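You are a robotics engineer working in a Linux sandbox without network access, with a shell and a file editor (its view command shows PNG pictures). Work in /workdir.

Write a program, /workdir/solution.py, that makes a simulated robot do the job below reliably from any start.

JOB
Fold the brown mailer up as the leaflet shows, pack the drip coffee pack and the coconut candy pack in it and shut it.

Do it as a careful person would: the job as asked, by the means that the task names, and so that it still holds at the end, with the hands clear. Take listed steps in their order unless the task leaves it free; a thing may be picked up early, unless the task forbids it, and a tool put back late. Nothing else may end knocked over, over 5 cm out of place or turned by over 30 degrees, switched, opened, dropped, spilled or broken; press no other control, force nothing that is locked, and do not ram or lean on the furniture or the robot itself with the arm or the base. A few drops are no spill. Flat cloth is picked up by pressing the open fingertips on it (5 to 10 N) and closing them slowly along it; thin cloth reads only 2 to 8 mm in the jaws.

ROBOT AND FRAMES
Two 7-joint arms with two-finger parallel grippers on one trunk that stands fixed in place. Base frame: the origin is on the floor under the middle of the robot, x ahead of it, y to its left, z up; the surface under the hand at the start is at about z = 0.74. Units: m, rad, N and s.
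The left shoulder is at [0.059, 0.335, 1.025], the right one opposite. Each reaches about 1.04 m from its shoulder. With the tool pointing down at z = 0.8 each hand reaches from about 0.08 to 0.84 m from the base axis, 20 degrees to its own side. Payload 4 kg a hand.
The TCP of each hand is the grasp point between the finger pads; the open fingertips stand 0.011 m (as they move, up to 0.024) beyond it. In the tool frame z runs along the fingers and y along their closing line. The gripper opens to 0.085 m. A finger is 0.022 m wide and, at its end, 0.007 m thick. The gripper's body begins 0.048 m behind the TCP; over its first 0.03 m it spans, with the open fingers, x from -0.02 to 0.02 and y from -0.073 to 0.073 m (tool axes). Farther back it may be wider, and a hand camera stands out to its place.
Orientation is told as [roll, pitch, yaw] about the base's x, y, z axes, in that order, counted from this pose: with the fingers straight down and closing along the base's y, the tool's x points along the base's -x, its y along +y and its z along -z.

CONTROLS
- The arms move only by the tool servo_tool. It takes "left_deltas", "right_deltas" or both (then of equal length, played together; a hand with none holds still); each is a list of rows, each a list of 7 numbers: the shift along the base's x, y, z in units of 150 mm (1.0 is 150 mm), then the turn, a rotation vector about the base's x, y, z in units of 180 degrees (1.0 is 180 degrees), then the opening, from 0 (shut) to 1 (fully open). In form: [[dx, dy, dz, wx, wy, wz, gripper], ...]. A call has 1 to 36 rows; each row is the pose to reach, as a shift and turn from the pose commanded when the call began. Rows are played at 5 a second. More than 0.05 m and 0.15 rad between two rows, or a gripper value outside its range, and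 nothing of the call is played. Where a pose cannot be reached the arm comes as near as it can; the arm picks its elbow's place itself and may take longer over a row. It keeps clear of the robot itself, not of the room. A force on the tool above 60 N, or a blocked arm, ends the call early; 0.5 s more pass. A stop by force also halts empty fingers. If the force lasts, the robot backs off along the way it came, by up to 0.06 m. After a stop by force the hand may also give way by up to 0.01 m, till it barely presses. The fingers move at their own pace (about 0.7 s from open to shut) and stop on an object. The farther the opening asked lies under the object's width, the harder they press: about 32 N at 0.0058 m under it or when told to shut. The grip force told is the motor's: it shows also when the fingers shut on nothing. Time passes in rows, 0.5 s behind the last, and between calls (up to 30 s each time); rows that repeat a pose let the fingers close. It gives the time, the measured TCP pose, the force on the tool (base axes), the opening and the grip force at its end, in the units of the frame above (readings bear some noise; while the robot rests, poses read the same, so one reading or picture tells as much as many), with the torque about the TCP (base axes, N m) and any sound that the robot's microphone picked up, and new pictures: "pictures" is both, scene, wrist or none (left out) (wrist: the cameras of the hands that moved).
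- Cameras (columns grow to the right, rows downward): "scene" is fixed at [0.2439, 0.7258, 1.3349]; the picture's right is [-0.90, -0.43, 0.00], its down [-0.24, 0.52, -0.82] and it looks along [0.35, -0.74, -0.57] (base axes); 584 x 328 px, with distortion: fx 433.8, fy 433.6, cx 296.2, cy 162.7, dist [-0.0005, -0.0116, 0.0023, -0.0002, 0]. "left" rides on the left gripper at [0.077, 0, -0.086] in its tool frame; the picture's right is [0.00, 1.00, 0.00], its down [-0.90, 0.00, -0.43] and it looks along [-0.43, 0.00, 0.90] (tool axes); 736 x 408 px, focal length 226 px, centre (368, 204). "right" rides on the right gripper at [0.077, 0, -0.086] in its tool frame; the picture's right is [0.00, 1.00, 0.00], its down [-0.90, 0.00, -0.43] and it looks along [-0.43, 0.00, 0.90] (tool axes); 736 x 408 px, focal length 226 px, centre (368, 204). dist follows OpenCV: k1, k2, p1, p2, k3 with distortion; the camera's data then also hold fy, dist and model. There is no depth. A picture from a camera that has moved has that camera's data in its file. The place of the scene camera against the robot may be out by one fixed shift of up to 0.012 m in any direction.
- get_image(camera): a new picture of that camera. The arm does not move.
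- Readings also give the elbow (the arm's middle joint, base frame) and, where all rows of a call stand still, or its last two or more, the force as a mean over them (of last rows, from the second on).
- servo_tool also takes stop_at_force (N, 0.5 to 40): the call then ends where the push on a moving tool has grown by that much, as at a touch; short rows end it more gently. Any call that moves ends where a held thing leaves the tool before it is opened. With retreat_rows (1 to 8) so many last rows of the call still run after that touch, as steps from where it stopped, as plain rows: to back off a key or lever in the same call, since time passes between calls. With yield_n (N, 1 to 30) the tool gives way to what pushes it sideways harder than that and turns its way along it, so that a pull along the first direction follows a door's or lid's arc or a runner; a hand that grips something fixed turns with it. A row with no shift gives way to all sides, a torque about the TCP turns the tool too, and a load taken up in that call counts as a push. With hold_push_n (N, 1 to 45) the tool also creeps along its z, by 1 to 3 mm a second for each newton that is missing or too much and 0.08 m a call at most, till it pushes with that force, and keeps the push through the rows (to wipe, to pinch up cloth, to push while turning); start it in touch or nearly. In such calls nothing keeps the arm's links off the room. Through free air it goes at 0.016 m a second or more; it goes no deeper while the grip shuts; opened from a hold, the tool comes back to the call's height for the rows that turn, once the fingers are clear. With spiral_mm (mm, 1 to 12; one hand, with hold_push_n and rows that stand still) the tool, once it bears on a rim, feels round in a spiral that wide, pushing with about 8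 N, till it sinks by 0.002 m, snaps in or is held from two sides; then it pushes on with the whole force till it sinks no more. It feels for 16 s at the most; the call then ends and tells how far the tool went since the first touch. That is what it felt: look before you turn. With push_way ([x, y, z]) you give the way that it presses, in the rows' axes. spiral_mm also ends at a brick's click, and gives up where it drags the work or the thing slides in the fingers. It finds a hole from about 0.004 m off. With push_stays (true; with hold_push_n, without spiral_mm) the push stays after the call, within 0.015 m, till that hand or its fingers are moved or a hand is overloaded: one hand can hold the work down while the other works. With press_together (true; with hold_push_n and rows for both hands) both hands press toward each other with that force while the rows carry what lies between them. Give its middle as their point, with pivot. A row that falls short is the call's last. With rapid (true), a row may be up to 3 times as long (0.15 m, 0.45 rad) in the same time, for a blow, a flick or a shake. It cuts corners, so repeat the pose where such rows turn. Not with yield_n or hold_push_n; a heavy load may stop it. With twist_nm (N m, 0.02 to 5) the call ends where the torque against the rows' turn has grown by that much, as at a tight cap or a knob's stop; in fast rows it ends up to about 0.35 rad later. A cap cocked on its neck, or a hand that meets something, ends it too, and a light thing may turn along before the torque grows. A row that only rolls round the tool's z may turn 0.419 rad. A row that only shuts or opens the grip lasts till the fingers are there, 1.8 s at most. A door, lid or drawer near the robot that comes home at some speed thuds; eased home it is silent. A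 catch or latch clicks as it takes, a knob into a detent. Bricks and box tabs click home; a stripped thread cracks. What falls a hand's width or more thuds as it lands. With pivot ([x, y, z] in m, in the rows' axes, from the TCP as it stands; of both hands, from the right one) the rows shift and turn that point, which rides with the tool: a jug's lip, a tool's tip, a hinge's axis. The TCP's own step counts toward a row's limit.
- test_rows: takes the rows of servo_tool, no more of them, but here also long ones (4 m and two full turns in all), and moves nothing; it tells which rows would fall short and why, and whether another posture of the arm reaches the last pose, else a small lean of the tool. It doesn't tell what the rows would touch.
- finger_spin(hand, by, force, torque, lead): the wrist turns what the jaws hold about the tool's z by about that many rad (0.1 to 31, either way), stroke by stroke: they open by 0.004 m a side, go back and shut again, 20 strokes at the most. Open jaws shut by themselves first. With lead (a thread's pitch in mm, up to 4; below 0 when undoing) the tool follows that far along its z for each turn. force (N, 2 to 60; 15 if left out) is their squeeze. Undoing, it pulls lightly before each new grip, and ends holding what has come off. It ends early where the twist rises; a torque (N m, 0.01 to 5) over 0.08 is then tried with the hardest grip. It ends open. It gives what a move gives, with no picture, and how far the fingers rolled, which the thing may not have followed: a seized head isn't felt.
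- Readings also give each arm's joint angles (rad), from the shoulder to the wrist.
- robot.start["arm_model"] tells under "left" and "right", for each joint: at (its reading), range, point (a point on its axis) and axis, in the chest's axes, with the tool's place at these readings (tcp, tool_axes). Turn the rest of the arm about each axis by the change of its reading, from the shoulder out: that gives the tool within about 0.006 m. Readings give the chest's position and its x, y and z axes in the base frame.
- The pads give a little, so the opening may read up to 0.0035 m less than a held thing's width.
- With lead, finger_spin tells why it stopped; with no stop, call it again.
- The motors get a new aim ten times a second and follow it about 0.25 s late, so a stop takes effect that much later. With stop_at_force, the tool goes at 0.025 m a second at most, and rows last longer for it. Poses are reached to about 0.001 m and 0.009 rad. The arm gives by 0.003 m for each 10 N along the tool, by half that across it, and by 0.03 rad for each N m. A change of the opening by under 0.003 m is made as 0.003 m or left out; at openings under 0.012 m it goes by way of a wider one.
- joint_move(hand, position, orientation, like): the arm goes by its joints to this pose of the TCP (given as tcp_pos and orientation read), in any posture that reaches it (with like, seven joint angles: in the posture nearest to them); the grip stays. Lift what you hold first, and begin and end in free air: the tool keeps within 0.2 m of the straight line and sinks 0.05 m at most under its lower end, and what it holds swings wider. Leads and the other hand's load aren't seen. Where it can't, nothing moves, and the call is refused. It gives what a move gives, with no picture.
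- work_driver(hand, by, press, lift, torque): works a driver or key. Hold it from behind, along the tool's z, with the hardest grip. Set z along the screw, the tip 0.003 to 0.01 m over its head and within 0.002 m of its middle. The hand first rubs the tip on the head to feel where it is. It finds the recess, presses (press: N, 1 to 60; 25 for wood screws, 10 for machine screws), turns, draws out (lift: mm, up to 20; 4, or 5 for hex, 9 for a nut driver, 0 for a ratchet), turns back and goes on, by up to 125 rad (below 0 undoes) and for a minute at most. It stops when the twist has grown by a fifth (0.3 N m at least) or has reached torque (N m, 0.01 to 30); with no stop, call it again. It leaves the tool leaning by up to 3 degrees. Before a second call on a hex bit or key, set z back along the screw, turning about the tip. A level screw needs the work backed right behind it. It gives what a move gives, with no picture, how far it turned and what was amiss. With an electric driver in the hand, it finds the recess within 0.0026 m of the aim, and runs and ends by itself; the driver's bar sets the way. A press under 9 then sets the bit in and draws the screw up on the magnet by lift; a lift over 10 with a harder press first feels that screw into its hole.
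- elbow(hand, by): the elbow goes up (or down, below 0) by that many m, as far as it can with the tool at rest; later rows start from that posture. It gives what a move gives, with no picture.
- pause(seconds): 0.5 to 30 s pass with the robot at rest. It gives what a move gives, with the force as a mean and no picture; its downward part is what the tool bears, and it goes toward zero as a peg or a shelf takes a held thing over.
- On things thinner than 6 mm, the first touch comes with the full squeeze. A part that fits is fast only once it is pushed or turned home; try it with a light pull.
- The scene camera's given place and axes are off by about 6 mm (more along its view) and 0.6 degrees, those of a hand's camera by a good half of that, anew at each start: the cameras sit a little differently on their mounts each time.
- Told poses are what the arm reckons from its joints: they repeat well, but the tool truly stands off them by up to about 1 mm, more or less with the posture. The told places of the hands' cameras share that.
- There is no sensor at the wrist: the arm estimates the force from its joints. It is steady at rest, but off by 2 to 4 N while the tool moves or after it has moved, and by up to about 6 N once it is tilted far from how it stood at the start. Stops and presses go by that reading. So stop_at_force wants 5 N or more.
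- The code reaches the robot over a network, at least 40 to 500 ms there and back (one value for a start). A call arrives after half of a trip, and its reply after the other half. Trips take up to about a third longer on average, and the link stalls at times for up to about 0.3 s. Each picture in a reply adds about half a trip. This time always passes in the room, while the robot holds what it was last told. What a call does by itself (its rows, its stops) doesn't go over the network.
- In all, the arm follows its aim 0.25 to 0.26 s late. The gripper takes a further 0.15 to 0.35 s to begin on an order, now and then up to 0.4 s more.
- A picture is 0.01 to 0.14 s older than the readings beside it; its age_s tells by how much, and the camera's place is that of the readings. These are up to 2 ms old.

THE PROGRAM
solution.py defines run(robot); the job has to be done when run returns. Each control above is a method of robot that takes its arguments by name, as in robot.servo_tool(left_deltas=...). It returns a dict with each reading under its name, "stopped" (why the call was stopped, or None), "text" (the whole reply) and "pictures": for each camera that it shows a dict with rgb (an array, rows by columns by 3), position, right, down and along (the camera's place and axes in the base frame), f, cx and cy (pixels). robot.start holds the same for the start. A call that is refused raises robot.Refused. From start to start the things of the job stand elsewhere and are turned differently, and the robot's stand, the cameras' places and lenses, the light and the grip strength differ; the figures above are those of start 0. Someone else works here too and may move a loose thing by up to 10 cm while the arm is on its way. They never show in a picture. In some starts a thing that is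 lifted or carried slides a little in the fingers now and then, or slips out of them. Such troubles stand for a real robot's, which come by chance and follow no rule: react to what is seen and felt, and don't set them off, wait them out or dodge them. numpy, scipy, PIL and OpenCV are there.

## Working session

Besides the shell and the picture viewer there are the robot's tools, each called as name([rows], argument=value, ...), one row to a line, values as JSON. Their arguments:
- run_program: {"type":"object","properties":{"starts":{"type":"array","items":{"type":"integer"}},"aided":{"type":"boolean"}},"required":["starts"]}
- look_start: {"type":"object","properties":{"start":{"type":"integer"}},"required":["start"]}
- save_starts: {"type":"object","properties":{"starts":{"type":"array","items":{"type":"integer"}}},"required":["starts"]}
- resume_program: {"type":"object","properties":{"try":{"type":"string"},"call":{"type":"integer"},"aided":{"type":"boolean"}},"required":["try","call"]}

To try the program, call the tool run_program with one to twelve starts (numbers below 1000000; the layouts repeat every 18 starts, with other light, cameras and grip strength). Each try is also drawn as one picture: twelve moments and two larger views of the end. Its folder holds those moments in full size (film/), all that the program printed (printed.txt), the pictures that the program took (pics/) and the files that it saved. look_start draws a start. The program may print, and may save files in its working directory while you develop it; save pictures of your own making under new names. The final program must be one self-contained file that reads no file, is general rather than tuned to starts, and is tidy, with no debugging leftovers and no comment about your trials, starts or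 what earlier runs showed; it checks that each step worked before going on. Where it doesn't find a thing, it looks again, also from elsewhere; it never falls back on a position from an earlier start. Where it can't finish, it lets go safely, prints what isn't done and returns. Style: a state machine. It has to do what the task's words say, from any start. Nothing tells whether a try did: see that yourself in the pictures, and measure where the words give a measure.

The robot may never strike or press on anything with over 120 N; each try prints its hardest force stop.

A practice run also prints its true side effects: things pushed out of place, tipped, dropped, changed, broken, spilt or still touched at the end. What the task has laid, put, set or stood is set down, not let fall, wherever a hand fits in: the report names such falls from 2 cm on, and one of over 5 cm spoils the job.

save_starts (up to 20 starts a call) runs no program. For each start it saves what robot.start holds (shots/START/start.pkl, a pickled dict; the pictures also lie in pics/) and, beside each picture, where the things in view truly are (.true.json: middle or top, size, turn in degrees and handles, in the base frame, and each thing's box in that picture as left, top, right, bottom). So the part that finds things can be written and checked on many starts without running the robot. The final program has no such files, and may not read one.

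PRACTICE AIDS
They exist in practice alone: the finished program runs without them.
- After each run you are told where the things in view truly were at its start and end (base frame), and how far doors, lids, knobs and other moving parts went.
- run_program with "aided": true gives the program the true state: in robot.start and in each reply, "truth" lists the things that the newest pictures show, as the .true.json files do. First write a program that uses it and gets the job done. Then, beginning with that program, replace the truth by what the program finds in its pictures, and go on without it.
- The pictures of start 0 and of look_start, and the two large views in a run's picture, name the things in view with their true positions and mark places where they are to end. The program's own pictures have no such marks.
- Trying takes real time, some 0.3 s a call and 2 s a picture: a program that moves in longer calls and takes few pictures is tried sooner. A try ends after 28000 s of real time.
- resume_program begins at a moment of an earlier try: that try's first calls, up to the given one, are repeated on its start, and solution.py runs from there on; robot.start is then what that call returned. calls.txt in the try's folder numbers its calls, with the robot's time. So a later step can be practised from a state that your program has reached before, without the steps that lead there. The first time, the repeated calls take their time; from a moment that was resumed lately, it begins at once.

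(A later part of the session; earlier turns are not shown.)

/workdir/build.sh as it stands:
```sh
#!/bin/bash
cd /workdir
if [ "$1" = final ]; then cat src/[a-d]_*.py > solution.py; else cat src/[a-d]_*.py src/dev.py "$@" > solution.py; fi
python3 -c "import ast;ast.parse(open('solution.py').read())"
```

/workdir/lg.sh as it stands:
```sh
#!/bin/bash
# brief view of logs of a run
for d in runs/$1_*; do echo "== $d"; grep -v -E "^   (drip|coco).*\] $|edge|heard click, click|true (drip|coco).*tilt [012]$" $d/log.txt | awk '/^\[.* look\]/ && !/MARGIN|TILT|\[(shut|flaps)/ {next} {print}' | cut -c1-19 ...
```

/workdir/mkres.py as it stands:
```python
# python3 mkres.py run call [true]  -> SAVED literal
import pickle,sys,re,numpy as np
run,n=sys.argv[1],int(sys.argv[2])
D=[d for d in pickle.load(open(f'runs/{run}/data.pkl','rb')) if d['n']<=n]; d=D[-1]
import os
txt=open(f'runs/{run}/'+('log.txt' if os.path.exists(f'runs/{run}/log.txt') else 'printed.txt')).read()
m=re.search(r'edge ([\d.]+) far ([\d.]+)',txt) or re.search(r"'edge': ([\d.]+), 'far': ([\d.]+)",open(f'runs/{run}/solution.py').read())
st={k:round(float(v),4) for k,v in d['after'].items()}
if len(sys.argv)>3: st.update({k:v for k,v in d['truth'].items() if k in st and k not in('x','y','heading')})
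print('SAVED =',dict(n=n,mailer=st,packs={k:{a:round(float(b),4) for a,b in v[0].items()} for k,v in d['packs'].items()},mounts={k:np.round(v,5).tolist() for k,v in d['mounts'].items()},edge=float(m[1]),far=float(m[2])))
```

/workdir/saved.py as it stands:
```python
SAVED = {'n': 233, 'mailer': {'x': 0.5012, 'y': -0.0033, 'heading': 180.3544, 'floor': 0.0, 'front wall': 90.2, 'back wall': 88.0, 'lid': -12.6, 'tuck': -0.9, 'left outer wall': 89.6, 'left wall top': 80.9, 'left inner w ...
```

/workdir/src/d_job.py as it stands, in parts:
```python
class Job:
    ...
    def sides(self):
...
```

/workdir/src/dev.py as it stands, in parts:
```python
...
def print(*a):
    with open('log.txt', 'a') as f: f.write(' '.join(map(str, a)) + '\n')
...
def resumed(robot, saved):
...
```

run_program(starts=[18,28,30,31,33,34,35], aided=true)

```text
start 18: the program ran to its end; ended at 934 s after 324 calls; force stops 0; side effects: none; picture: runs/049_start18/film.png
truly, at the start (base frame, m): brown mailer middle [0.491, 0.015, 0.741], turned -90.0 degrees; drip coffee pack middle [0.686, 0.346, 0.749], turned -47.0 degrees; brown mailer inside top [0.495, 0.015, 0.743], turned -90.0 degrees; coconut candy pack middle [0.645, -0.21, 0.749], turned 109.0 degrees; brown mailer left inner wall middle [0.49, 0.214, 0.741], turned to 0.0 degrees (shut 90.0, open 0.0); brown mailer left wall top middle [0.49, 0.18, 0.741], turned to 0.0 degrees (shut 90.0, open 0.0); brown mailer right inner wall middle [0.491, -0.184, 0.741], turned to 0.0 degrees (shut 90.0, open 0.0); brown mailer right wall top middle [0.491, -0.15, 0.741], turned to 0.0 degrees (shut 90.0, open 0.0); brown mailer right outer wall middle [0.491, -0.115, 0.741], turned to 0.0 degrees (shut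 90.0, open 0.0); brown mailer left outer wall middle [0.491, 0.145, 0.741], turned to 0.0 degrees (shut 90.0, open 0.0); brown mailer right back ear middle [0.583, -0.107, 0.741], turned to 0.0 degrees (shut 90.0, open 0.0); brown mailer left front ear middle [0.399, 0.137, 0.741], turned to -0.0 degrees (shut 90.0, open 0.0); brown mailer left back ear middle [0.582, 0.137, 0.741], turned to 0.0 degrees (shut 90.0, open 0.0); brown mailer right front ear middle [0.399, -0.108, 0.741], turned to -0.0 degrees (shut 90.0, open 0.0); brown mailer right lid wing middle [0.676, -0.095, 0.741], turned to 0.0 degrees (shut 90.0, open 0.0); brown mailer back wall middle [0.584, 0.015, 0.741], turned to -0.0 degrees (shut 90.0, open 0.0)
truly, at the end (base frame, m): brown mailer left wall top middle [0.508, -0.096, 0.805], turned to 80.8 degrees (shut 90.0, open 0.0); brown mailer right wall top middle [0.506, 0.094, 0.805], turned to 80.9 degrees (shut 90.0, open 0.0); brown mailer left outer wall middle [0.508, -0.099, 0.773], turned to 89.6 degrees (shut 90.0, open 0.0); brown mailer left lid wing middle [0.507, -0.083, 0.779], turned to 102.0 degrees (shut 90.0, open 0.0); brown mailer right outer wall middle [0.506, 0.098, 0.773], turned to 89.6 degrees (shut 90.0, open 0.0); brown mailer right lid wing middle [0.506, 0.081, 0.779], turned to 102.0 degrees (shut 90.0, open 0.0); brown mailer left inner wall middle [0.508, -0.092, 0.775], turned to 98.5 degrees (shut 90.0, open 0.0); brown mailer right inner wall middle [0.506, 0.091, 0.775], turned to 98.4 degrees (shut 90.0, open 0.0); brown mailer lid middle [0.507, -0.001, 0.802], turned to 91.0 degrees (shut 90.0, open 0.0); brown mailer back wall middle [0.446, -0.001, 0.773], turned to 91.2 degrees (shut 90.0, open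 0.0); brown mailer front wall middle [0.569, 0.0, 0.773], turned to 89.2 degrees (shut 90.0, open 0.0)
truly, parts that move: brown mailer left inner wall turns from 90 (shut) to 0 (open) degrees: 0 at the start, 0 to 109.5 on the way, 98.5 at the end; brown mailer left wall top turns from 90 (shut) to 0 (open) degrees: 0 at the start, 0 to 98.4 on the way, 80.8 at the end; brown mailer right inner wall turns from 90 (shut) to 0 (open) degrees: 0 at the start, 0 to 110.1 on the way, 98.4 at the end; brown mailer right wall top turns from 90 (shut) to 0 (open) degrees: 0 at the start, 0 to 98.8 on the way, 80.9 at the end; brown mailer right outer wall turns from 90 (shut) to 0 (open) degrees: 0 at the start, 0 to 90.4 on the way, 89.6 at the end; brown mailer left outer wall turns from 90 (shut) to 0 (open) degrees: 0 at the start, 0 to 90.4 on the way, 89.6 at the end; brown mailer right back ear turns from 90 (shut) to 0 (open) degrees: 0 at the start, -49.6 to 149.2 on the way, 89.6 at the end; brown mailer left front ear turns from 90 (shut) to 0 (open) degrees: -0 at the start, -50.9 to 153.4 on the way, 89.5 at the end

start 28: the program ran to its end; ended at 896 s after 337 calls; force stops 0; side effects: none; picture: runs/049_start28/film.png
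truly, at the start (base frame, m): brown mailer middle [0.522, 0.025, 0.741], turned -92.0 degrees; drip coffee pack middle [0.713, 0.328, 0.749], turned 73.0 degrees; brown mailer inside top [0.526, 0.025, 0.743], turned -92.0 degrees; coconut candy pack middle [0.628, -0.244, 0.749], turned -101.0 degrees; brown mailer right front ear middle [0.426, -0.093, 0.741], turned to -0.0 degrees (shut 90.0, open 0.0); brown mailer left inner wall middle [0.531, 0.224, 0.741], turned to 0.0 degrees (shut 90.0, open 0.0); brown mailer left wall top middle [0.529, 0.19, 0.741], turned to 0.0 degrees (shut 90.0, open 0.0); brown mailer right wall top middle [0.515, -0.14, 0.741], turned to 0.0 degrees (shut 90.0, open 0.0); brown mailer right outer wall middle [0.517, -0.105, 0.741], turned to 0.0 degrees (shut 90.0, open 0.0); brown mailer right inner wall middle [0.514, -0.174, 0.741], turned to 0.0 degrees (shut 90.0, open 0.0); brown mailer left outer wall middle [0.528, 0.155, 0.741], turned to 0.0 degrees (shut 90.0, open 0.0); brown mailer left front ear middle [0.436, 0.151, 0.741], turned to -0.0 degrees (shut 90.0, open 0.0); brown mailer front wall middle [0.43, 0.029, 0.741], turned to 0.0 degrees (shut 90.0, open 0.0); brown mailer right back ear middle [0.609, -0.101, 0.741], turned to 0.0 degrees (shut 90.0, open 0.0); brown mailer left back ear middle [0.619, 0.144, 0.741], turned to 0.0 degrees (shut 90.0, open 0.0); brown mailer back wall middle [0.615, 0.021, 0.741], turned to -0.0 degrees (shut 90.0, open 0.0)
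truly, at the end (base frame, m): brown mailer left wall top middle [0.508, -0.098, 0.805], turned to 80.7 degrees (shut 90.0, open 0.0); brown mailer right wall top middle [0.505, 0.093, 0.805], turned to 81.7 degrees (shut 90.0, open 0.0); brown mailer left outer wall middle [0.508, -0.101, 0.773], turned to 89.6 degrees (shut 90.0, open 0.0); brown mailer right outer wall middle [0.505, 0.096, 0.773], turned to 89.6 degrees (shut 90.0, open 0.0); brown mailer right lid wing middle [0.505, 0.08, 0.779], turned to 101.7 degrees (shut 90.0, open 0.0); brown mailer left lid wing middle [0.508, -0.085, 0.779], turned to 101.8 degrees (shut 90.0, open 0.0); brown mailer left inner wall middle [0.508, -0.094, 0.775], turned to 98.5 degrees (shut 90.0, open 0.0); brown mailer right inner wall middle [0.505, 0.089, 0.774], turned to 97.6 degrees (shut 90.0, open 0.0); brown mailer lid middle [0.507, -0.003, 0.802], turned to 91.1 degrees (shut 90.0, open 0.0); brown mailer back wall middle [0.446, -0.004, 0.773], turned to 91.1 degrees (shut 90.0, open 0.0); brown mailer front wall middle [0.569, -0.002, 0.773], turned to 89.3 degrees (shut 90.0, open 0.0)
truly, parts that move: brown mailer right front ear turns from 90 (shut) to 0 (open) degrees: -0 at the start, -45.9 to 151.8 on the way, 89.5 at the end; brown mailer left inner wall turns from 90 (shut) to 0 (open) degrees: 0 at the start, 0 to 110.4 on the way, 98.5 at the end; brown mailer left wall top turns from 90 (shut) to 0 (open) degrees: 0 at the start, 0 to 98.3 on the way, 80.7 at the end; brown mailer right wall top turns from 90 (shut) to 0 (open) degrees: 0 at the start, 0 to 98.8 on the way, 81.7 at the end; brown mailer right outer wall turns from 90 (shut) to 0 (open) degrees: 0 at the start, -0.1 to 90.4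 on the way, 89.6 at the end; brown mailer right inner wall turns from 90 (shut) to 0 (open) degrees: 0 at the start, 0 to 110.1 on the way, 97.6 at the end; brown mailer left outer wall turns from 90 (shut) to 0 (open) degrees: 0 at the start, 0 to 90.4 on the way, 89.6 at the end; brown mailer left front ear turns from 90 (shut) to 0 (open) degrees: -0 at the start, -45.9 to 153.7 on the way, 89.5 at the end

start 30: the program ran to its end; ended at 1123 s after 374 calls; force stops 0; side effects: none; picture: runs/049_start30/film.png
truly, at the start (base frame, m): brown mailer middle [0.697, -0.18, 0.741], turned 106.0 degrees; drip coffee pack middle [0.795, 0.213, 0.749], turned 154.0 degrees; brown mailer inside top [0.693, -0.181, 0.743], turned 106.0 degrees; coconut candy pack middle [0.817, -0.419, 0.749], turned -170.0 degrees
truly, at the end (base frame, m): brown mailer right wall top middle [0.513, 0.093, 0.805], turned to 83.1 degrees (shut 90.0, open 0.0); brown mailer left wall top middle [0.518, -0.097, 0.805], turned to 80.9 degrees (shut 90.0, open 0.0); brown mailer right outer wall middle [0.513, 0.096, 0.773], turned to 89.6 degrees (shut 90.0, open 0.0); brown mailer right lid wing middle [0.513, 0.08, 0.779], turned to 102.1 degrees (shut 90.0, open 0.0); brown mailer left outer wall middle [0.518, -0.101, 0.773], turned to 89.6 degrees (shut 90.0, open 0.0); brown mailer left lid wing middle [0.517, -0.084, 0.779], turned to 102.1 degrees (shut 90.0, open 0.0); brown mailer right inner wall middle [0.513, 0.089, 0.774], turned to 96.2 degrees (shut 90.0, open 0.0); brown mailer left inner wall middle [0.518, -0.094, 0.775], turned to 98.3 degrees (shut 90.0, open 0.0); brown mailer lid middle [0.515, -0.002, 0.802], turned to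 91.1 degrees (shut 90.0, open 0.0); brown mailer back wall middle [0.454, -0.004, 0.773], turned to 91.1 degrees (shut 90.0, open 0.0); brown mailer front wall middle [0.577, -0.001, 0.773], turned to 89.3 degrees (shut 90.0, open 0.0)
truly, parts that move: brown mailer left lid wing turns from 90 (shut) to 0 (open) degrees: 0 at the start, 0 to 172 on the way, 102.1 at the end; brown mailer tuck flap turns from 90 (shut) to 0 (open) degrees: -0 at the start, -0.9 to 120.1 on the way, 88.5 at the end; brown mailer left back ear turns from 90 (shut) to 0 (open) degrees: 0 at the start, -60 to 151.3 on the way, 89.6 at the end; brown mailer lid turns from 90 (shut) to 0 (open) degrees: -0 at the start, -30 to 91.1 on the way, 91.1 at the end; brown mailer back wall turns from 90 (shut) to 0 (open) degrees: -0 at the start, -0 to 155.3 on the way, 91.1 at the end; brown mailer left inner wall turns from 90 (shut) to 0 (open) degrees: 0 at the start, 0 to 109.2 on the way, 98.3 at the end; brown mailer left wall top turns from 90 (shut) to 0 (open) degrees: 0 at the start, 0 to 98.8 on the way, 80.9 at the end; brown mailer left outer wall turns from 90 (shut) to 0 (open) degrees: 0 at the start, 0 to 90.3 on the way, 89.6 at the end

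start 31: the program ran to its end; ended at 880 s after 312 calls; force stops 0; side effects: none; picture: runs/049_start31/film.png
truly, at the start (base frame, m): brown mailer middle [0.533, -0.015, 0.741], turned 41.0 degrees; drip coffee pack middle [0.603, 0.353, 0.749], turned -23.0 degrees; brown mailer inside top [0.53, -0.012, 0.743], turned 41.0 degrees; coconut candy pack middle [0.682, -0.268, 0.749], turned -83.0 degrees; brown mailer left front ear middle [0.501, -0.164, 0.741], turned to -0.0 degrees (shut 90.0, open 0.0); brown mailer left outer wall middle [0.435, -0.1, 0.741], turned to 0.0 degrees (shut 90.0, open 0.0); brown mailer left wall top middle [0.409, -0.123, 0.741], turned to 0.0 degrees (shut 90.0, open 0.0); brown mailer right lid wing middle [0.494, 0.197, 0.741], turned to 0.0 degrees (shut 90.0, open 0.0); brown mailer front wall middle [0.594, -0.085, 0.741], turned to 0.0 degrees (shut 90.0, open 0.0); brown mailer left inner wall middle [0.383, -0.146, 0.741], turned to 0.0 degrees (shut 90.0, open 0.0); brown mailer right back ear middle [0.565, 0.135, 0.741], turned to 0.0 degrees (shut 90.0, open 0.0); brown mailer lid middle [0.412, 0.124, 0.741], turned to -0.0 degrees (shut 90.0, open 0.0); brown mailer back wall middle [0.472, 0.055, 0.741], turned to -0.0 degrees (shut 90.0, open 0.0); brown mailer tuck flap middle [0.354, 0.19, 0.741], turned to -0.0 degrees (shut 90.0, open 0.0); brown mailer left back ear middle [0.381, -0.026, 0.741], turned to 0.0 degrees (shut 90.0, open 0.0); brown mailer right outer wall middle [0.631, 0.071, 0.741], turned to 0.0 degrees (shut 90.0, open 0.0)
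truly, at the end (base frame, m): brown mailer left wall top middle [0.505, -0.095, 0.805], turned to 80.7 degrees (shut 90.0, open 0.0); brown mailer right wall top middle [0.505, 0.095, 0.805], turned to 80.7 degrees (shut 90.0, open 0.0); brown mailer left outer wall middle [0.505, -0.098, 0.773], turned to 89.6 degrees (shut 90.0, open 0.0); brown mailer left lid wing middle [0.505, -0.082, 0.779], turned to 101.9 degrees (shut 90.0, open 0.0); brown mailer right outer wall middle [0.505, 0.099, 0.773], turned to 89.6 degrees (shut 90.0, open 0.0); brown mailer left inner wall middle [0.505, -0.091, 0.775], turned to 98.6 degrees (shut 90.0, open 0.0); brown mailer right inner wall middle [0.505, 0.092, 0.775], turned to 98.5 degrees (shut 90.0, open 0.0); brown mailer lid middle [0.505, 0.0, 0.802], turned to 91.1 degrees (shut 90.0, open 0.0); brown mailer back wall middle [0.444, 0.0, 0.773], turned to 91.1 degrees (shut 90.0, open 0.0); brown mailer front wall middle [0.567, 0.0, 0.773], turned to 89.3 degrees (shut 90.0, open 0.0)
truly, parts that move: brown mailer left front ear turns from 90 (shut) to 0 (open) degrees: -0 at the start, -50.8 to 151.6 on the way, 89.5 at the end; brown mailer left outer wall turns from 90 (shut) to 0 (open) degrees: 0 at the start, 0 to 90.4 on the way, 89.6 at the end; brown mailer left wall top turns from 90 (shut) to 0 (open) degrees: 0 at the start, 0 to 98.4 on the way, 80.7 at the end; brown mailer right lid wing turns from 90 (shut) to 0 (open) degrees: 0 at the start, 0 to 172 on the way, 101.9 at the end; brown mailer front wall turns from 90 (shut) to 0 (open) degrees: 0 at the start, 0 to 152.6 on the way, 89.3 at the end; brown mailer left inner wall turns from 90 (shut) to 0 (open) degrees: 0 at the start, 0 to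 109.4 on the way, 98.6 at the end; brown mailer right back ear turns from 90 (shut) to 0 (open) degrees: 0 at the start, -51.6 to 148.9 on the way, 89.6 at the end; brown mailer lid turns from 90 (shut) to 0 (open) degrees: -0 at the start, -26.7 to 91.1 on the way, 91.1 at the end

start 33: the program ran to its end; ended at 924 s after 338 calls; force stops 0; side effects: none; picture: runs/049_start33/film.png
truly, at the start (base frame, m): brown mailer middle [0.493, 0.207, 0.741], turned -96.0 degrees; drip coffee pack middle [0.727, 0.431, 0.749], turned 71.0 degrees; brown mailer inside top [0.497, 0.206, 0.743], turned -96.0 degrees; coconut candy pack middle [0.709, -0.177, 0.749], turned 64.0 degrees; brown mailer left inner wall middle [0.516, 0.405, 0.741], turned to 0.0 degrees (shut 90.0, open 0.0); brown mailer left wall top middle [0.512, 0.37, 0.741], turned to 0.0 degrees (shut 90.0, open 0.0); brown mailer right inner wall middle [0.471, 0.009, 0.741], turned to 0.0 degrees (shut 90.0, open 0.0); brown mailer right wall top middle [0.475, 0.043, 0.741], turned to 0.0 degrees (shut 90.0, open 0.0); brown mailer left outer wall middle [0.508, 0.336, 0.741], turned to 0.0 degrees (shut 90.0, open 0.0); brown mailer right back ear middle [0.571, 0.075, 0.741], turned to 0.0 degrees (shut 90.0, open 0.0); brown mailer left back ear middle [0.598, 0.318, 0.741], turned to 0.0 degrees (shut 90.0, open 0.0); brown mailer right outer wall middle [0.479, 0.077, 0.741], turned to 0.0 degrees (shut 90.0, open 0.0); brown mailer left front ear middle [0.416, 0.339, 0.741], turned to -0.0 degrees (shut 90.0, open 0.0); brown mailer right lid wing middle [0.665, 0.076, 0.741], turned to 0.0 degrees (shut 90.0, open 0.0); brown mailer right front ear middle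 [0.388, 0.095, 0.741], turned to -0.0 degrees (shut 90.0, open 0.0); brown mailer left lid wing middle [0.69, 0.296, 0.741], turned to 0.0 degrees (shut 90.0, open 0.0)
truly, at the end (base frame, m): brown mailer left wall top middle [0.506, -0.095, 0.805], turned to 81.5 degrees (shut 90.0, open 0.0); brown mailer right wall top middle [0.504, 0.096, 0.805], turned to 80.7 degrees (shut 90.0, open 0.0); brown mailer left outer wall middle [0.506, -0.098, 0.773], turned to 89.6 degrees (shut 90.0, open 0.0); brown mailer right outer wall middle [0.504, 0.099, 0.773], turned to 89.6 degrees (shut 90.0, open 0.0); brown mailer left lid wing middle [0.505, -0.081, 0.779], turned to 102.9 degrees (shut 90.0, open 0.0); brown mailer right lid wing middle [0.504, 0.083, 0.779], turned to 102.1 degrees (shut 90.0, open 0.0); brown mailer left inner wall middle [0.506, -0.091, 0.774], turned to 97.8 degrees (shut 90.0, open 0.0); brown mailer right inner wall middle [0.504, 0.092, 0.775], turned to 98.6 degrees (shut 90.0, open 0.0); brown mailer lid middle [0.504, 0.001, 0.802], turned to 91.3 degrees (shut 90.0, open 0.0); brown mailer back wall middle [0.444, 0.0, 0.773], turned to 90.9 degrees (shut 90.0, open 0.0); brown mailer front wall middle [0.567, 0.001, 0.773], turned to 89.5 degrees (shut 90.0, open 0.0)
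truly, parts that move: brown mailer left inner wall turns from 90 (shut) to 0 (open) degrees: 0 at the start, 0 to 99.4 on the way, 97.8 at the end; brown mailer left wall top turns from 90 (shut) to 0 (open) degrees: 0 at the start, 0 to 99 on the way, 81.5 at the end; brown mailer right inner wall turns from 90 (shut) to 0 (open) degrees: 0 at the start, 0 to 109 on the way, 98.6 at the end; brown mailer right wall top turns from 90 (shut) to 0 (open) degrees: 0 at the start, -0.1 to 98.5 on the way, 80.7 at the end; brown mailer left outer wall turns from 90 (shut) to 0 (open) degrees: 0 at the start, 0 to 90.4 on the way, 89.6 at the end; brown mailer right back ear turns from 90 (shut) to 0 (open) degrees: 0 at the start, -53.7 to 149.5 on the way, 89.6 at the end; brown mailer left back ear turns from 90 (shut) to 0 (open) degrees: 0 at the start, -53.7 to 150.1 on the way, 89.6 at the end; brown mailer right outer wall turns from 90 (shut) to 0 (open) degrees: 0 at the start, 0 to 90.4 on the way, 89.6 at the end

start 34: the program ran to its end; ended at 1092 s after 429 calls; force stops 0; side effects: none; picture: runs/049_start34/film.png
truly, at the start (base frame, m): brown mailer middle [0.575, -0.009, 0.741], turned 70.0 degrees; drip coffee pack middle [0.733, 0.358, 0.749], turned -51.0 degrees; brown mailer inside top [0.571, -0.008, 0.743], turned 70.0 degrees; coconut candy pack middle [0.686, -0.232, 0.749], turned 130.0 degrees; brown mailer right lid wing middle [0.438, 0.158, 0.741], turned to 0.0 degrees (shut 90.0, open 0.0); brown mailer right back ear middle [0.53, 0.137, 0.741], turned to 0.0 degrees (shut 90.0, open 0.0); brown mailer right inner wall middle [0.643, 0.178, 0.741], turned to 0.0 degrees (shut 90.0, open 0.0);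 brown mailer right wall top middle [0.631, 0.146, 0.741], turned to 0.0 degrees (shut 90.0, open 0.0); brown mailer right outer wall middle [0.619, 0.113, 0.741], turned to 0.0 degrees (shut 90.0, open 0.0); brown mailer lid middle [0.402, 0.053, 0.741], turned to -0.0 degrees (shut 90.0, open 0.0); brown mailer left back ear middle [0.447, -0.093, 0.741], turned to 0.0 degrees (shut 90.0, open 0.0); brown mailer back wall middle [0.488, 0.022, 0.741], turned to -0.0 degrees (shut 90.0, open 0.0); brown mailer left wall top middle [0.519, -0.164, 0.741], turned to 0.0 degrees (shut 90.0, open 0.0); brown mailer left inner wall middle [0.508, -0.196, 0.741], turned to 0.0 degrees (shut 90.0, open 0.0); brown mailer left outer wall middle [0.531, -0.131, 0.741], turned to 0.0 degrees (shut 90.0, open 0.0); brown mailer tuck flap middle [0.319, 0.083, 0.741], turned to -0.0 degrees (shut 90.0, open 0.0)
truly, at the end (base frame, m): brown mailer middle [0.502, 0.012, 0.741], turned 92.0 degrees; drip coffee pack middle [0.733, 0.358, 0.749], turned -51.0 degrees; brown mailer inside top [0.498, 0.012, 0.743], turned 92.0 degrees; coconut candy pack middle [0.708, -0.249, 0.749], turned 130.0 degrees; brown mailer left lid wing middle [0.429, -0.101, 0.864], turned to 0.1 degrees (shut 90.0, open 0.0); brown mailer tuck flap middle [0.406, 0.009, 0.948], turned to -0.8 degrees (shut 90.0, open 0.0); brown mailer right lid wing middle [0.423, 0.12, 0.864], turned to 0.1 degrees (shut 90.0, open 0.0); brown mailer lid middle [0.426, 0.009, 0.863], turned to -11.7 degrees (shut 90.0, open 0.0); brown mailer left inner wall middle [0.505, -0.098, 0.806], turned to 71.1 degrees (shut 90.0, open 0.0); brown mailer left wall top middle [0.506, -0.127, 0.793], turned to 41.3 degrees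 (shut 90.0, open 0.0); brown mailer left back ear middle [0.47, -0.085, 0.772], turned to 87.2 degrees (shut 90.0, open 0.0); brown mailer left outer wall middle [0.506, -0.107, 0.766], turned to 49.4 degrees (shut 90.0, open 0.0); brown mailer left front ear middle [0.538, -0.083, 0.771], turned to 88.0 degrees (shut 90.0, open 0.0); brown mailer right inner wall middle [0.496, 0.211, 0.742], turned to -0.0 degrees (shut 90.0, open 0.0); brown mailer right back ear middle [0.464, 0.108, 0.772], turned to 85.9 degrees (shut 90.0, open 0.0); brown mailer right front ear middle [0.532, 0.109, 0.771], turned to 86.6 degrees (shut 90.0, open 0.0)
truly, parts that move: brown mailer right lid wing turns from 90 (shut) to 0 (open) degrees: 0 at the start, 0 to 0.1 on the way, 0.1 at the end; brown mailer right back ear turns from 90 (shut) to 0 (open) degrees: 0 at the start, -49.5 to 149.5 on the way, 85.9 at the end; brown mailer right inner wall turns from 90 (shut) to 0 (open) degrees: 0 at the start, 0 to 0 on the way, -0 at the end; brown mailer right wall top turns from 90 (shut) to 0 (open) degrees: 0 at the start, 0 to 0 on the way, -0 at the end; brown mailer right outer wall turns from 90 (shut) to 0 (open) degrees: 0 at the start, 0 to 3.2 on the way, 0 at the end; brown mailer lid turns from 90 (shut) to 0 (open) degrees: -0 at the start, -25.5 to 9.7 on the way, -11.7 at the end; brown mailer left back ear turns from 90 (shut) to 0 (open) degrees: 0 at the start, -49.5 to 149.5 on the way, 87.2 at the end; brown mailer back wall turns from 90 (shut) to 0 (open) degrees: -0 at the start, -0 to 152.2 on the way, 89.1 at the end

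start 35: the program ran to its end; ended at 892 s after 337 calls; force stops 0; side effects: none; picture: runs/049_start35/film.png
truly, at the start (base frame, m): brown mailer middle [0.519, -0.091, 0.741], turned -114.0 degrees; drip coffee pack middle [0.442, 0.278, 0.749], turned -170.0 degrees; brown mailer inside top [0.523, -0.093, 0.743], turned -114.0 degrees; coconut candy pack middle [0.82, -0.344, 0.749], turned -166.0 degrees; brown mailer left inner wall middle [0.599, 0.091, 0.741], turned to 0.0 degrees (shut 90.0, open 0.0); brown mailer left front ear middle [0.484, 0.058, 0.741], turned to -0.0 degrees (shut 90.0, open 0.0); brown mailer left wall top middle [0.585, 0.06, 0.741], turned to 0.0 degrees (shut 90.0, open 0.0); brown mailer left outer wall middle [0.571, 0.028, 0.741], turned to 0.0 degrees (shut 90.0, open 0.0); brown mailer right inner wall middle [0.439, -0.274, 0.741], turned to 0.0 degrees (shut 90.0, open 0.0); brown mailer right wall top middle [0.453, -0.242, 0.741], turned to 0.0 degrees (shut 90.0, open 0.0); brown mailer right outer wall middle [0.467, -0.21, 0.741], turned to 0.0 degrees (shut 90.0, open 0.0); brown mailer right back ear middle [0.554, -0.24, 0.741], turned to 0.0 degrees (shut 90.0, open 0.0); brown mailer right front ear middle [0.386, -0.166, 0.741], turned to -0.0 degrees (shut 90.0, open 0.0); brown mailer left back ear middle [0.652, -0.016, 0.741], turned to 0.0 degrees (shut 90.0, open 0.0); brown mailer front wall middle [0.434, -0.054, 0.741], turned to 0.0 degrees (shut 90.0, open 0.0); brown mailer right lid wing middle [0.644, -0.267, 0.741], turned to 0.0 degrees (shut 90.0, open 0.0)
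truly, at the end (base frame, m): brown mailer middle [0.506, -0.001, 0.741], turned 90.0 degrees; brown mailer right wall top middle [0.505, 0.094, 0.805], turned to 81.1 degrees (shut 90.0, open 0.0); brown mailer left wall top middle [0.506, -0.096, 0.805], turned to 80.5 degrees (shut 90.0, open 0.0); brown mailer right outer wall middle [0.505, 0.097, 0.773], turned to 89.6 degrees (shut 90.0, open 0.0); brown mailer right lid wing middle [0.505, 0.081, 0.779], turned to 101.9 degrees (shut 90.0, open 0.0); brown mailer left outer wall middle [0.506, -0.1, 0.773], turned to 89.6 degrees (shut 90.0, open 0.0); brown mailer right inner wall middle [0.505, 0.09, 0.775], turned to 98.1 degrees (shut 90.0, open 0.0); brown mailer left lid wing middle [0.506, -0.083, 0.779], turned to 101.8 degrees (shut 90.0, open 0.0); brown mailer left inner wall middle [0.506, -0.093, 0.775], turned to 98.7 degrees (shut 90.0, open 0.0); brown mailer lid middle [0.505, -0.001, 0.802], turned to 91.1 degrees (shut 90.0, open 0.0); brown mailer front wall middle [0.567, -0.001, 0.773], turned to 89.3 degrees (shut 90.0, open 0.0); brown mailer back wall middle [0.445, -0.002, 0.773], turned to 91.1 degrees (shut 90.0, open 0.0)
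truly, parts that move: brown mailer left inner wall turns from 90 (shut) to 0 (open) degrees: 0 at the start, 0 to 110.5 on the way, 98.7 at the end; brown mailer left front ear turns from 90 (shut) to 0 (open) degrees: -0 at the start, -50.7 to 153.3 on the way, 89.5 at the end; brown mailer left wall top turns from 90 (shut) to 0 (open) degrees: 0 at the start, 0 to 98.6 on the way, 80.5 at the end; brown mailer left outer wall turns from 90 (shut) to 0 (open) degrees: 0 at the start, 0 to 90.4 on the way, 89.6 at the end; brown mailer right inner wall turns from 90 (shut) to 0 (open) degrees: 0 at the start, 0 to 109.3 on the way, 98.1 at the end; brown mailer right wall top turns from 90 (shut) to 0 (open) degrees: 0 at the start, -0.1 to 98.8 on the way, 81.1 at the end; brown mailer right outer wall turns from 90 (shut) to 0 (open) degrees: 0 at the start, 0 to 90.4 on the way, 89.6 at the end; brown mailer right back ear turns from 90 (shut) to 0 (open) degrees: 0 at the start, -47.3 to 147.9 on the way, 89.6 at the end
```

```bash
cd /workdir; ./lg.sh 049 14 | head -120; echo ======; cut -c1-200 runs/049_start34/log.txt
```

```text
== runs/049_start18
[survey survey] #8 t=12 (0.491,0.015,0) err 0.3,-0.1,0.2 [591   0]
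49.6/11.0 49.6/12.0 49.6/11.2 49.6/10.9 49.6/11.0    inside coco (0.503,0.002,-90) err [ 1. -1.] -1 [-1. -3.] True
51.4/11.4 [pack confirm 743] #250 t=686 (0.503,-0.001,180) err 1.7,0.2,0.3 [150   4]
51.4/10.8 51.4/11.2    inside drip (0.504,0.001,-90) err [1. 2.] 0 [-1. -2.] True
[flaps confirm 926] #263 t=717 (0.503,-0.001,180) err 1.7,-0.2,0.3 [104   3]
[flaps confirm 368] #266 t=722 (0.503,-0.001,180) err -0.3,-0.2,0.3 [68  3]
[flaps look] #283 t=783 (0.505,0.000,181) err -0.1,1.2,0.5 T=62/60 Rw=102/100 MARGIN l7 0.11 [523  15]
[flaps confirm 779] #288 t=794 (0.505,0.000,181) err -1.1,1.2,-0.5 [152  16]
[flaps look] #301 t=838 (0.508,-0.000,181) err 0.5,0.6,-0.2 Lw=102/100 MARGIN r4 0.23 ELBOW 1.09 [488   6]
[shut look] #324 t=932 (0.509,-0.001,180) err 1.8,0.5,0.4 lid=-12/94 T=62/88 [451   0]
The mailer is folded, packed and shut.
== runs/049_start28
[survey survey] #8 t=10 (0.524,0.025,-2) err 1.9,0.2,-0.4 [543   0]
49.2/16.0 49.2/15.5 51.6/12.7 51.6/12.6 49.6/14.0 49.6/13.6 49.6/13.7    inside coco (0.502,-0.002,-89) err [-0. -1.] 1 [1. 1.] True
51.6/15.5 [pack confirm 934] #263 t=664 (0.503,-0.001,181) err 2.1,-0.0,0.6 [198   5]
51.6/15.1 51.6/15.0    inside drip (0.505,-0.002,-88) err [3. 0.] 2 [-3.  1.] True
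[flaps confirm 357] #279 t=697 (0.503,-0.001,180) err -0.2,0.9,-0.5 [70  7]
[flaps look] #296 t=753 (0.506,-0.001,181) err 0.6,0.3,0.1 T=60/61 Rw=102/99 MARGIN l4 0.17 [534   4]
[flaps look] #314 t=804 (0.508,-0.003,182) err 1.1,0.5,0.5 Lw=102/99 MARGIN r4 0.21 [564   7]
[shut look] #337 t=895 (0.510,-0.002,181) err 2.6,0.7,0.0 lid=-14/93 T=60/88 ELBOW 1.08 [595   0]
The mailer is folded, packed and shut.
== runs/049_start30
[survey survey] #9 t=18 (0.696,-0.181,196) err -0.7,-1.1,-0.2 [402   1]
50.1/13.4 50.1/13.6 51.6/12.6 51.6/12.9 [place_blank look] #63 t=154 (0.580,-0.009,119) err -0.6,-1.1,-0.1 MARGIN l7 0.30 [537   2]
[sides confirm 932] #219 t=651 (0.512,-0.000,181) err 0.3,-2.1,0.6 [175   6]
50.1/13.4   #257 true coco [0.812, -0.449, 0.749] -> [0.545, -0.208, 0.77] yaw -170->91 tilt 13
50.1/13.0 50.1/13.5    inside coco (0.511,0.001,-89) err [ 0. -1.] -0 [ 1. -2.] True
50.8/1.1 packing: the drip coffee pack isn't between the fingers
51.2/11.7   #300 true drip [0.756, 0.196, 0.749] -> [0.538, 0.21, 0.774] yaw 156->-89 tilt 5
51.2/11.4 51.2/11.4    inside drip (0.511,0.000,-89) err [-0.  0.] -0 [ 1. -2.] True
[flaps confirm 425] #316 t=903 (0.512,-0.001,181) err -0.3,0.9,-0.1 [68  1]
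[flaps look] #333 t=965 (0.513,-0.002,182) err -1.0,0.1,0.8 T=62/61 Rw=102/99 MARGIN l4 0.20 ELBOW 1.04 [543   2]
[flaps confirm 905] #338 t=977 (0.513,-0.002,182) err -1.0,0.1,-0.2 [196   3]
[flaps look] #351 t=1022 (0.515,-0.002,182) err -0.2,-0.1,-0.0 Lw=102/99 MARGIN r7 0.19 [543   1]
[shut look] #374 t=1121 (0.516,-0.002,182) err 1.0,-0.1,0.8 lid=91/94 T=62/88 ELBOW 1.00 [507   0]
The mailer is folded, packed and shut.
== runs/049_start31
[survey survey] #8 t=11 (0.532,-0.014,131) err -0.7,0.8,0.1 [571   2]
51.1/16.2 51.1/15.8 49.3/16.7 49.3/16.2 49.3/16.3    inside coco (0.499,-0.001,88) err [-2.  0.] -1 [2. 2.] True
51.1/13.8 [pack confirm 932] #238 t=643 (0.501,0.001,180) err -0.3,0.8,-0.1 Rfe=90/90 [185   3]
51.1/14.0 51.1/13.2    inside drip (0.502,0.002,90) err [1. 1.] -0 [-1. -1.] True
[flaps confirm 379] #254 t=678 (0.501,0.001,180) err -0.4,1.2,-0.0 [92  5]
[flaps look] #271 t=737 (0.503,0.001,180) err -0.8,-0.1,0.4 T=61/61 Rw=102/101 MARGIN l4 0.20 ELBOW 1.09 [517   0]
[flaps confirm 674] #276 t=747 (0.503,0.001,180) err -0.8,-0.1,0.4 [193   2]
[flaps look] #289 t=787 (0.505,0.001,180) err 0.0,1.3,0.1 Lw=102/101 MARGIN r4 0.19 [560   2]
[shut look] #312 t=880 (0.506,0.001,180) err 0.9,0.9,-0.1 lid=-13/94 T=61/88 ELBOW 1.03 [609   0]
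The mailer is folded, packed and shut.
== runs/049_start33
[survey survey] #8 t=15 (0.493,0.208,354) err 0.0,0.9,-0.5 [386   2]
49.2/21.0 49.2/20.5 49.2/20.5   #227 STOP stopped in row 10 (right hand): the held thing left the tool; the commanded pose is now the measured
packing: the coconut candy pack slipped out of the fingers
49.2/19.8 49.2/20.2 49.2/20.0    inside coco (0.501,0.001,-89) err [-0. -1.] -0 [-0. -0.] True
51.2/20.3 [pack confirm 449] #264 t=692 (0.500,0.001,181) err -0.6,0.7,-0.3 [125  17]
51.2/19.8 51.2/20.6    inside drip (0.501,0.001,-88) err [1. 1.] 1 [-1. -0.] True
[flaps confirm 431] #280 t=723 (0.501,0.001,181) err -1.4,0.5,-0.3 [85  6]
[flaps look] #297 t=780 (0.503,0.002,181) err -0.2,1.2,-0.1 T=61/61 Rw=102/99 MARGIN l4 0.18 [518   3]
[flaps confirm 804] #302 t=790 (0.503,0.002,181) err -0.2,1.2,-0.1 [191   2]
[flaps look] #315 t=834 (0.505,0.002,181) err 0.1,1.0,-0.4 Lw=103/99 MARGIN r4 0.23 [568   6]
[shut look] #338 t=923 (0.506,0.001,180) err 1.0,0.3,0.3 lid=-13/94 T=61/88 Lbe=90/90 ELBOW 1.08 [607   0]
The mailer is folded, packed and shut.
== runs/049_start34
[survey survey] #8 t=11 (0.574,-0.009,160) err -0.7,0.3,0.2 [566   1]
49.3/16.8 49.3/17.1 [sides confirm 558] #372 t=962 (0.501,0.009,181) err -0.3,0.4,0.1 F=89/89 B=85/89 [117 100]
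Not done: the side walls, packing, the lid's flaps, shutting the lid
== runs/049_start35
[survey survey] #8 t=10 (0.519,-0.091,336) err 0.4,-0.4,0.4 [471   0]
making room: the left hand met something on its way
50.8/20.3 50.8/19.9 [place_blank look] #57 t=113 (0.554,0.004,446) err 0.4,0.6,0.2 MARGIN r7 0.27 [564   1]
49.3/21.3   #242 true coco [0.82, -0.344, 0.749] -> [0.531, -0.21, 0.771] yaw -166->90 tilt 13
49.3/21.8 49.3/21.7    inside coco (0.502,0.002,-90) err [ 1. -1.] 0 [-1. -2.] True
51.2/18.1 [pack confirm 508] #263 t=664 (0.501,-0.000,180) err 0.4,-0.2,0.2 [123  13]
51.2/18.2 51.2/18.5    inside drip (0.502,-0.001,-90) err [ 1. -1.] 0 [-1.  1.] True
[flaps confirm 539] #279 t=694 (0.501,-0.000,180) err -0.6,0.8,0.2 [89  5]
[flaps look] #296 t=751 (0.503,0.000,181) err 0.5,1.1,0.6 T=61/60 Rw=102/100 MARGIN l4 0.21 [496  13]
[flaps confirm 662] #301 t=760 (0.503,0.000,181) err -1.5,1.1,-0.4 [142  14]
[flaps look] #314 t=800 (0.506,-0.001,181) err 0.4,0.1,1.0 Lw=102/101 MARGIN r4 0.24 ELBOW 1.07 [479   1]
[shut confirm 946] #319 t=813 (0.506,-0.001,181) err 0.4,0.1,1.0 [241   0]
[shut look] #337 t=891 (0.507,-0.001,180) err 1.2,0.1,0.4 lid=-10/94 T=61/88 [508   1]
The mailer is folded, packed and shut.
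======
   coco (0.685,-0.232,130) err [-1.  0.] -0 [431  23] 
   drip (0.733,0.358,129) err [0. 0.] -0 [276   9] 
[survey survey] #8 t=11 (0.574,-0.009,160) err -0.7,0.3,0.2 [566   1]
  edge 0.374 far 0.866 mounts [array([ 0.6, -1. ,  1.7,  0. ,  0.8,  0.2]), array([ 0.2, -1.4, -2.7,  0.2, -0.7,  0.6])] [array([-0.24, -0.14], dtype=float32), array([-0.2 , -0.15], dtype=float32)]
   coco (0.688,-0.235,130) err [ 2. -3.] -0 [158   7] 
   grip 49.3 16.8
   grip 49.3 17.1
  #19 true coco [0.686, -0.232, 0.749] -> [0.708, -0.249, 0.749] yaw 130->130 tilt 0
   coco (0.706,-0.248,130) err [-2.  1.] 0 [403  34] 
[place_blank look] #35 t=71 (0.564,-0.000,106) err -1.4,0.6,0.0 [579   3]
[place_blank look] #47 t=94 (0.553,-0.001,90) err -0.7,0.3,0.2 [597   2]
[back_wall look] #80 t=197 (0.554,-0.002,90) err -1.8,2.3,-0.1 F=26/22 B=89/89 lid=-10/-11 Lbe=-27/-27 Rbe=-27/-28 [473   4]
[front_wall look] #96 t=277 (0.549,-0.003,90) err -0.9,0.3,0.3 F=91/89 Lfe=-29/-28 Rfe=-29/-28 [542   2]
[ears look] #106 t=304 (0.500,0.002,180) err -1.0,0.5,0.0 B=87/79 [538  31]
[ears look] #126 t=366 (0.500,0.002,180) err -1.3,-0.0,-0.1 F=90/85 B=79/79 Lfe=88/87 Lbe=87/87 [490  32]
[ears look] #146 t=429 (0.500,0.002,180) err -1.0,0.6,-0.1 F=86/84 Rfe=87/88 Rbe=87/86 [484  29]
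[sides look] #191 t=536 (0.500,0.002,180) err -1.2,-0.2,-0.1 F=92/89 B=87/87 Lo=49/48 Lt=41/78 Li=63/97 [457  42]
[sides look] #225 t=615 (0.500,0.004,180) err -1.1,-0.0,0.2 B=89/89 Li=68/97 [448  42]
[sides look] #259 t=695 (0.500,0.005,180) err -1.7,0.1,-0.7 [440  42]
[sides look] #293 t=779 (0.501,0.006,180) err -1.5,0.1,-0.6 Li=70/97 [444  41]
[sides look] #327 t=857 (0.501,0.008,181) err -1.1,-0.0,-0.4 [445  41]
[sides look] #361 t=935 (0.501,0.009,181) err -1.3,0.4,0.1 [442  39]
[sides confirm 558] #372 t=962 (0.501,0.009,181) err -0.3,0.4,0.1 F=89/89 B=85/89 [117 100]
[sides look] #395 t=1012 (0.501,0.011,181) err -0.6,-0.3,0.4 [458  41]
[sides look] #429 t=1091 (0.501,0.012,182) err -1.0,-0.2,-0.4 F=92/90 B=90/89 [448  42]
Not done: the side walls, packing, the lid's flaps, shutting the lid
```

```bash
cd /workdir && sed -n '146,226p' runs/049_start34/calls.txt | cut -c1-200; ls runs/049_start34 runs/049_start34/pics | head -80
```

```text
146 429.6 s get_image
147 433.7 s servo_tool
148 434.0 s get_image
149 436.4 s servo_tool
150 440.9 s servo_tool
151 444.9 s servo_tool
152 447.7 s servo_tool
153 448.0 s get_image
154 454.3 s servo_tool
155 457.1 s servo_tool
156 458.8 s servo_tool
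157 459.1 s get_image
158 461.1 s servo_tool
159 463.9 s servo_tool
160 466.0 s servo_tool
161 467.2 s servo_tool
162 469.9 s servo_tool
163 475.6 s servo_tool
164 479.4 s servo_tool
165 481.4 s servo_tool
166 482.8 s servo_tool
167 487.1 s servo_tool
168 490.9 s servo_tool
169 493.5 s servo_tool
170 495.8 s servo_tool
171 497.8 s servo_tool
172 499.6 s servo_tool
173 501.4 s servo_tool
174 503.2 s servo_tool
175 505.1 s servo_tool
176 507.3 s servo_tool
177 509.7 s servo_tool
178 511.3 s servo_tool
179 514.4 s servo_tool
180 515.4 s servo_tool
181 517.0 s servo_tool
182 520.3 s servo_tool
183 521.3 s servo_tool
184 523.2 s servo_tool
185 526.3 s servo_tool
186 527.3 s servo_tool
187 529.5 s servo_tool
188 533.1 s servo_tool
189 536.5 s servo_tool
190 536.8 s get_image
191 537.3 s get_image
192 541.0 s servo_tool
193 541.3 s get_image
194 543.7 s servo_tool
195 547.7 s servo_tool
196 550.9 s servo_tool
197 553.8 s servo_tool
198 554.1 s get_image
199 559.7 s servo_tool
200 562.5 s servo_tool
201 564.1 s servo_tool
202 564.4 s get_image
203 569.3 s servo_tool
204 571.9 s servo_tool
205 575.5 s servo_tool
206 577.3 s servo_tool
207 579.1 s servo_tool
208 581.5 s servo_tool
209 583.3 s servo_tool
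210 585.5 s servo_tool
211 588.1 s servo_tool
212 589.7 s servo_tool
213 592.8 s servo_tool
214 593.8 s servo_tool
215 595.4 s servo_tool
216 598.6 s servo_tool
217 599.5 s servo_tool
218 601.4 s servo_tool
219 604.4 s servo_tool
220 605.4 s servo_tool
221 607.6 s servo_tool
222 611.1 s servo_tool
223 614.7 s servo_tool
224 615.0 s get_image
225 615.4 s get_image
226 619.9 s servo_tool
runs/049_start34:
calls.txt
data.pkl
film
film.png
joints.pkl
log.txt
pics
printed.txt
solution.py

runs/049_start34/pics:
000_left.json
000_left.png
000_right.json
000_right.png
000_scene.json
000_scene.png
001_left.json
001_left.png
002_right.json
002_right.png
004_left.json
004_left.png
005_right.json
005_right.png
009_left.json
009_left.png
010_right.json
010_right.png
013_right.json
013_right.png
025_left.json
025_left.png
026_right.json
026_right.png
029_left.json
029_left.png
030_right.json
030_right.png
032_left.json
032_left.png
033_right.json
033_right.png
044_left.json
044_left.png
045_right.json
045_right.png
047_left.json
047_left.png
048_right.json
048_right.png
059_left.json
059_left.png
060_right.json
060_right.png
062_right.json
062_right.png
067_left.json
067_left.png
101_left.json
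101_left.png
102_right.json
102_right.png
109_right.json
109_right.png
121_left.json
121_left.png
122_right.json
122_right.png
124_right.json
124_right.png
127_left.json
127_left.png
132_left.json
132_left.png
133_right.json
133_right.png
135_left.json
135_left.png
```

View /workdir/runs/049_start34/film.png

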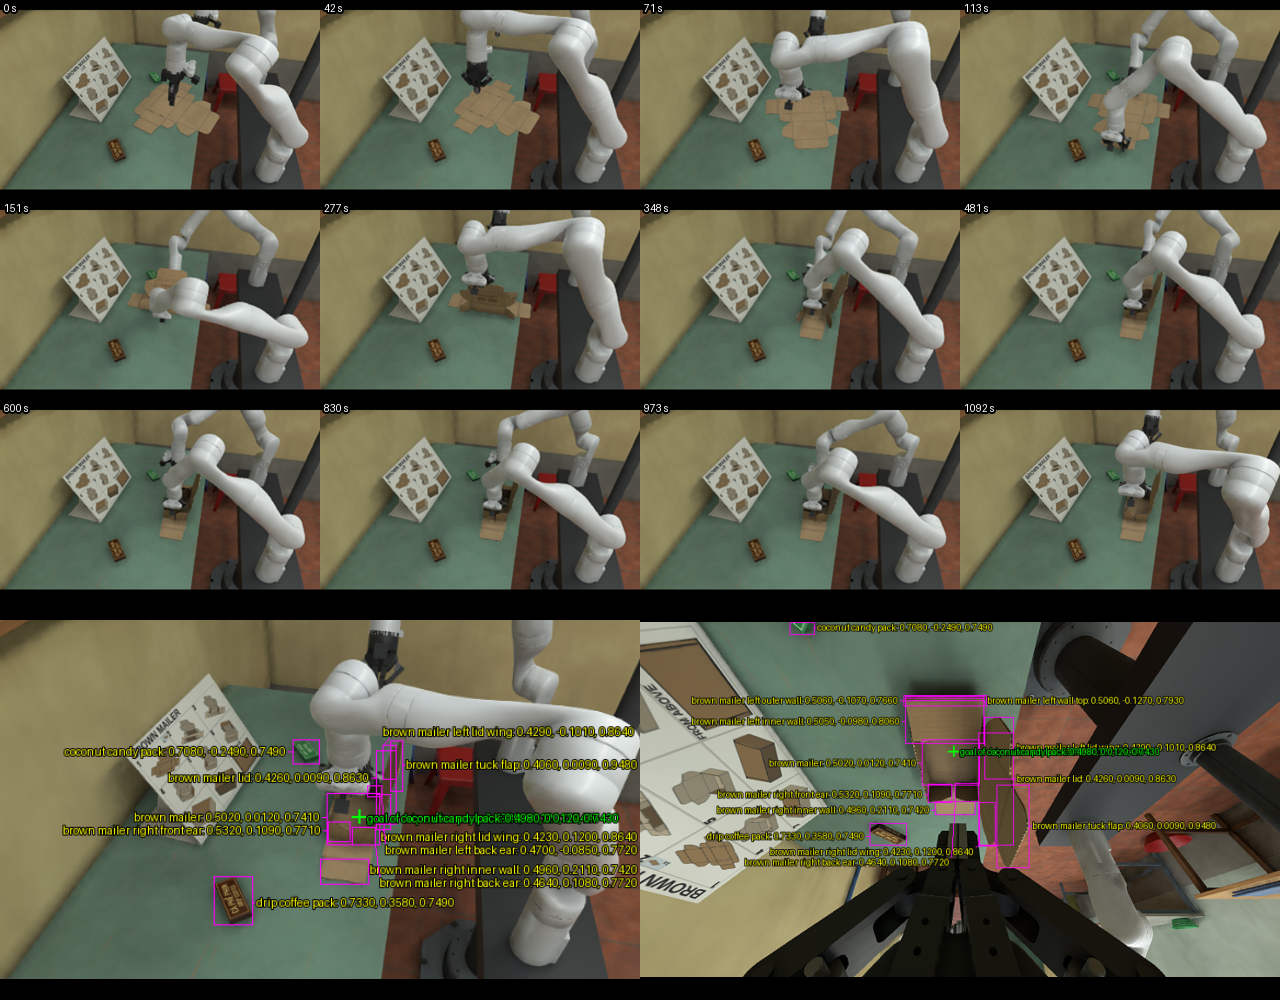

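```bash
cd /workdir && python3 mkres.py 049_start34 146 > saved.py && cat > t3.py <<'E'
def run(robot):
    global TRACE
    job = resumed(robot, SAVED); job.step = 'sides'; TRACE = True
    try:
        job.sides(); job.sides()
    except Trouble as t: print('TROUBLE', t)
E
./build.sh saved.py t3.py
```

```text
(no output)
```

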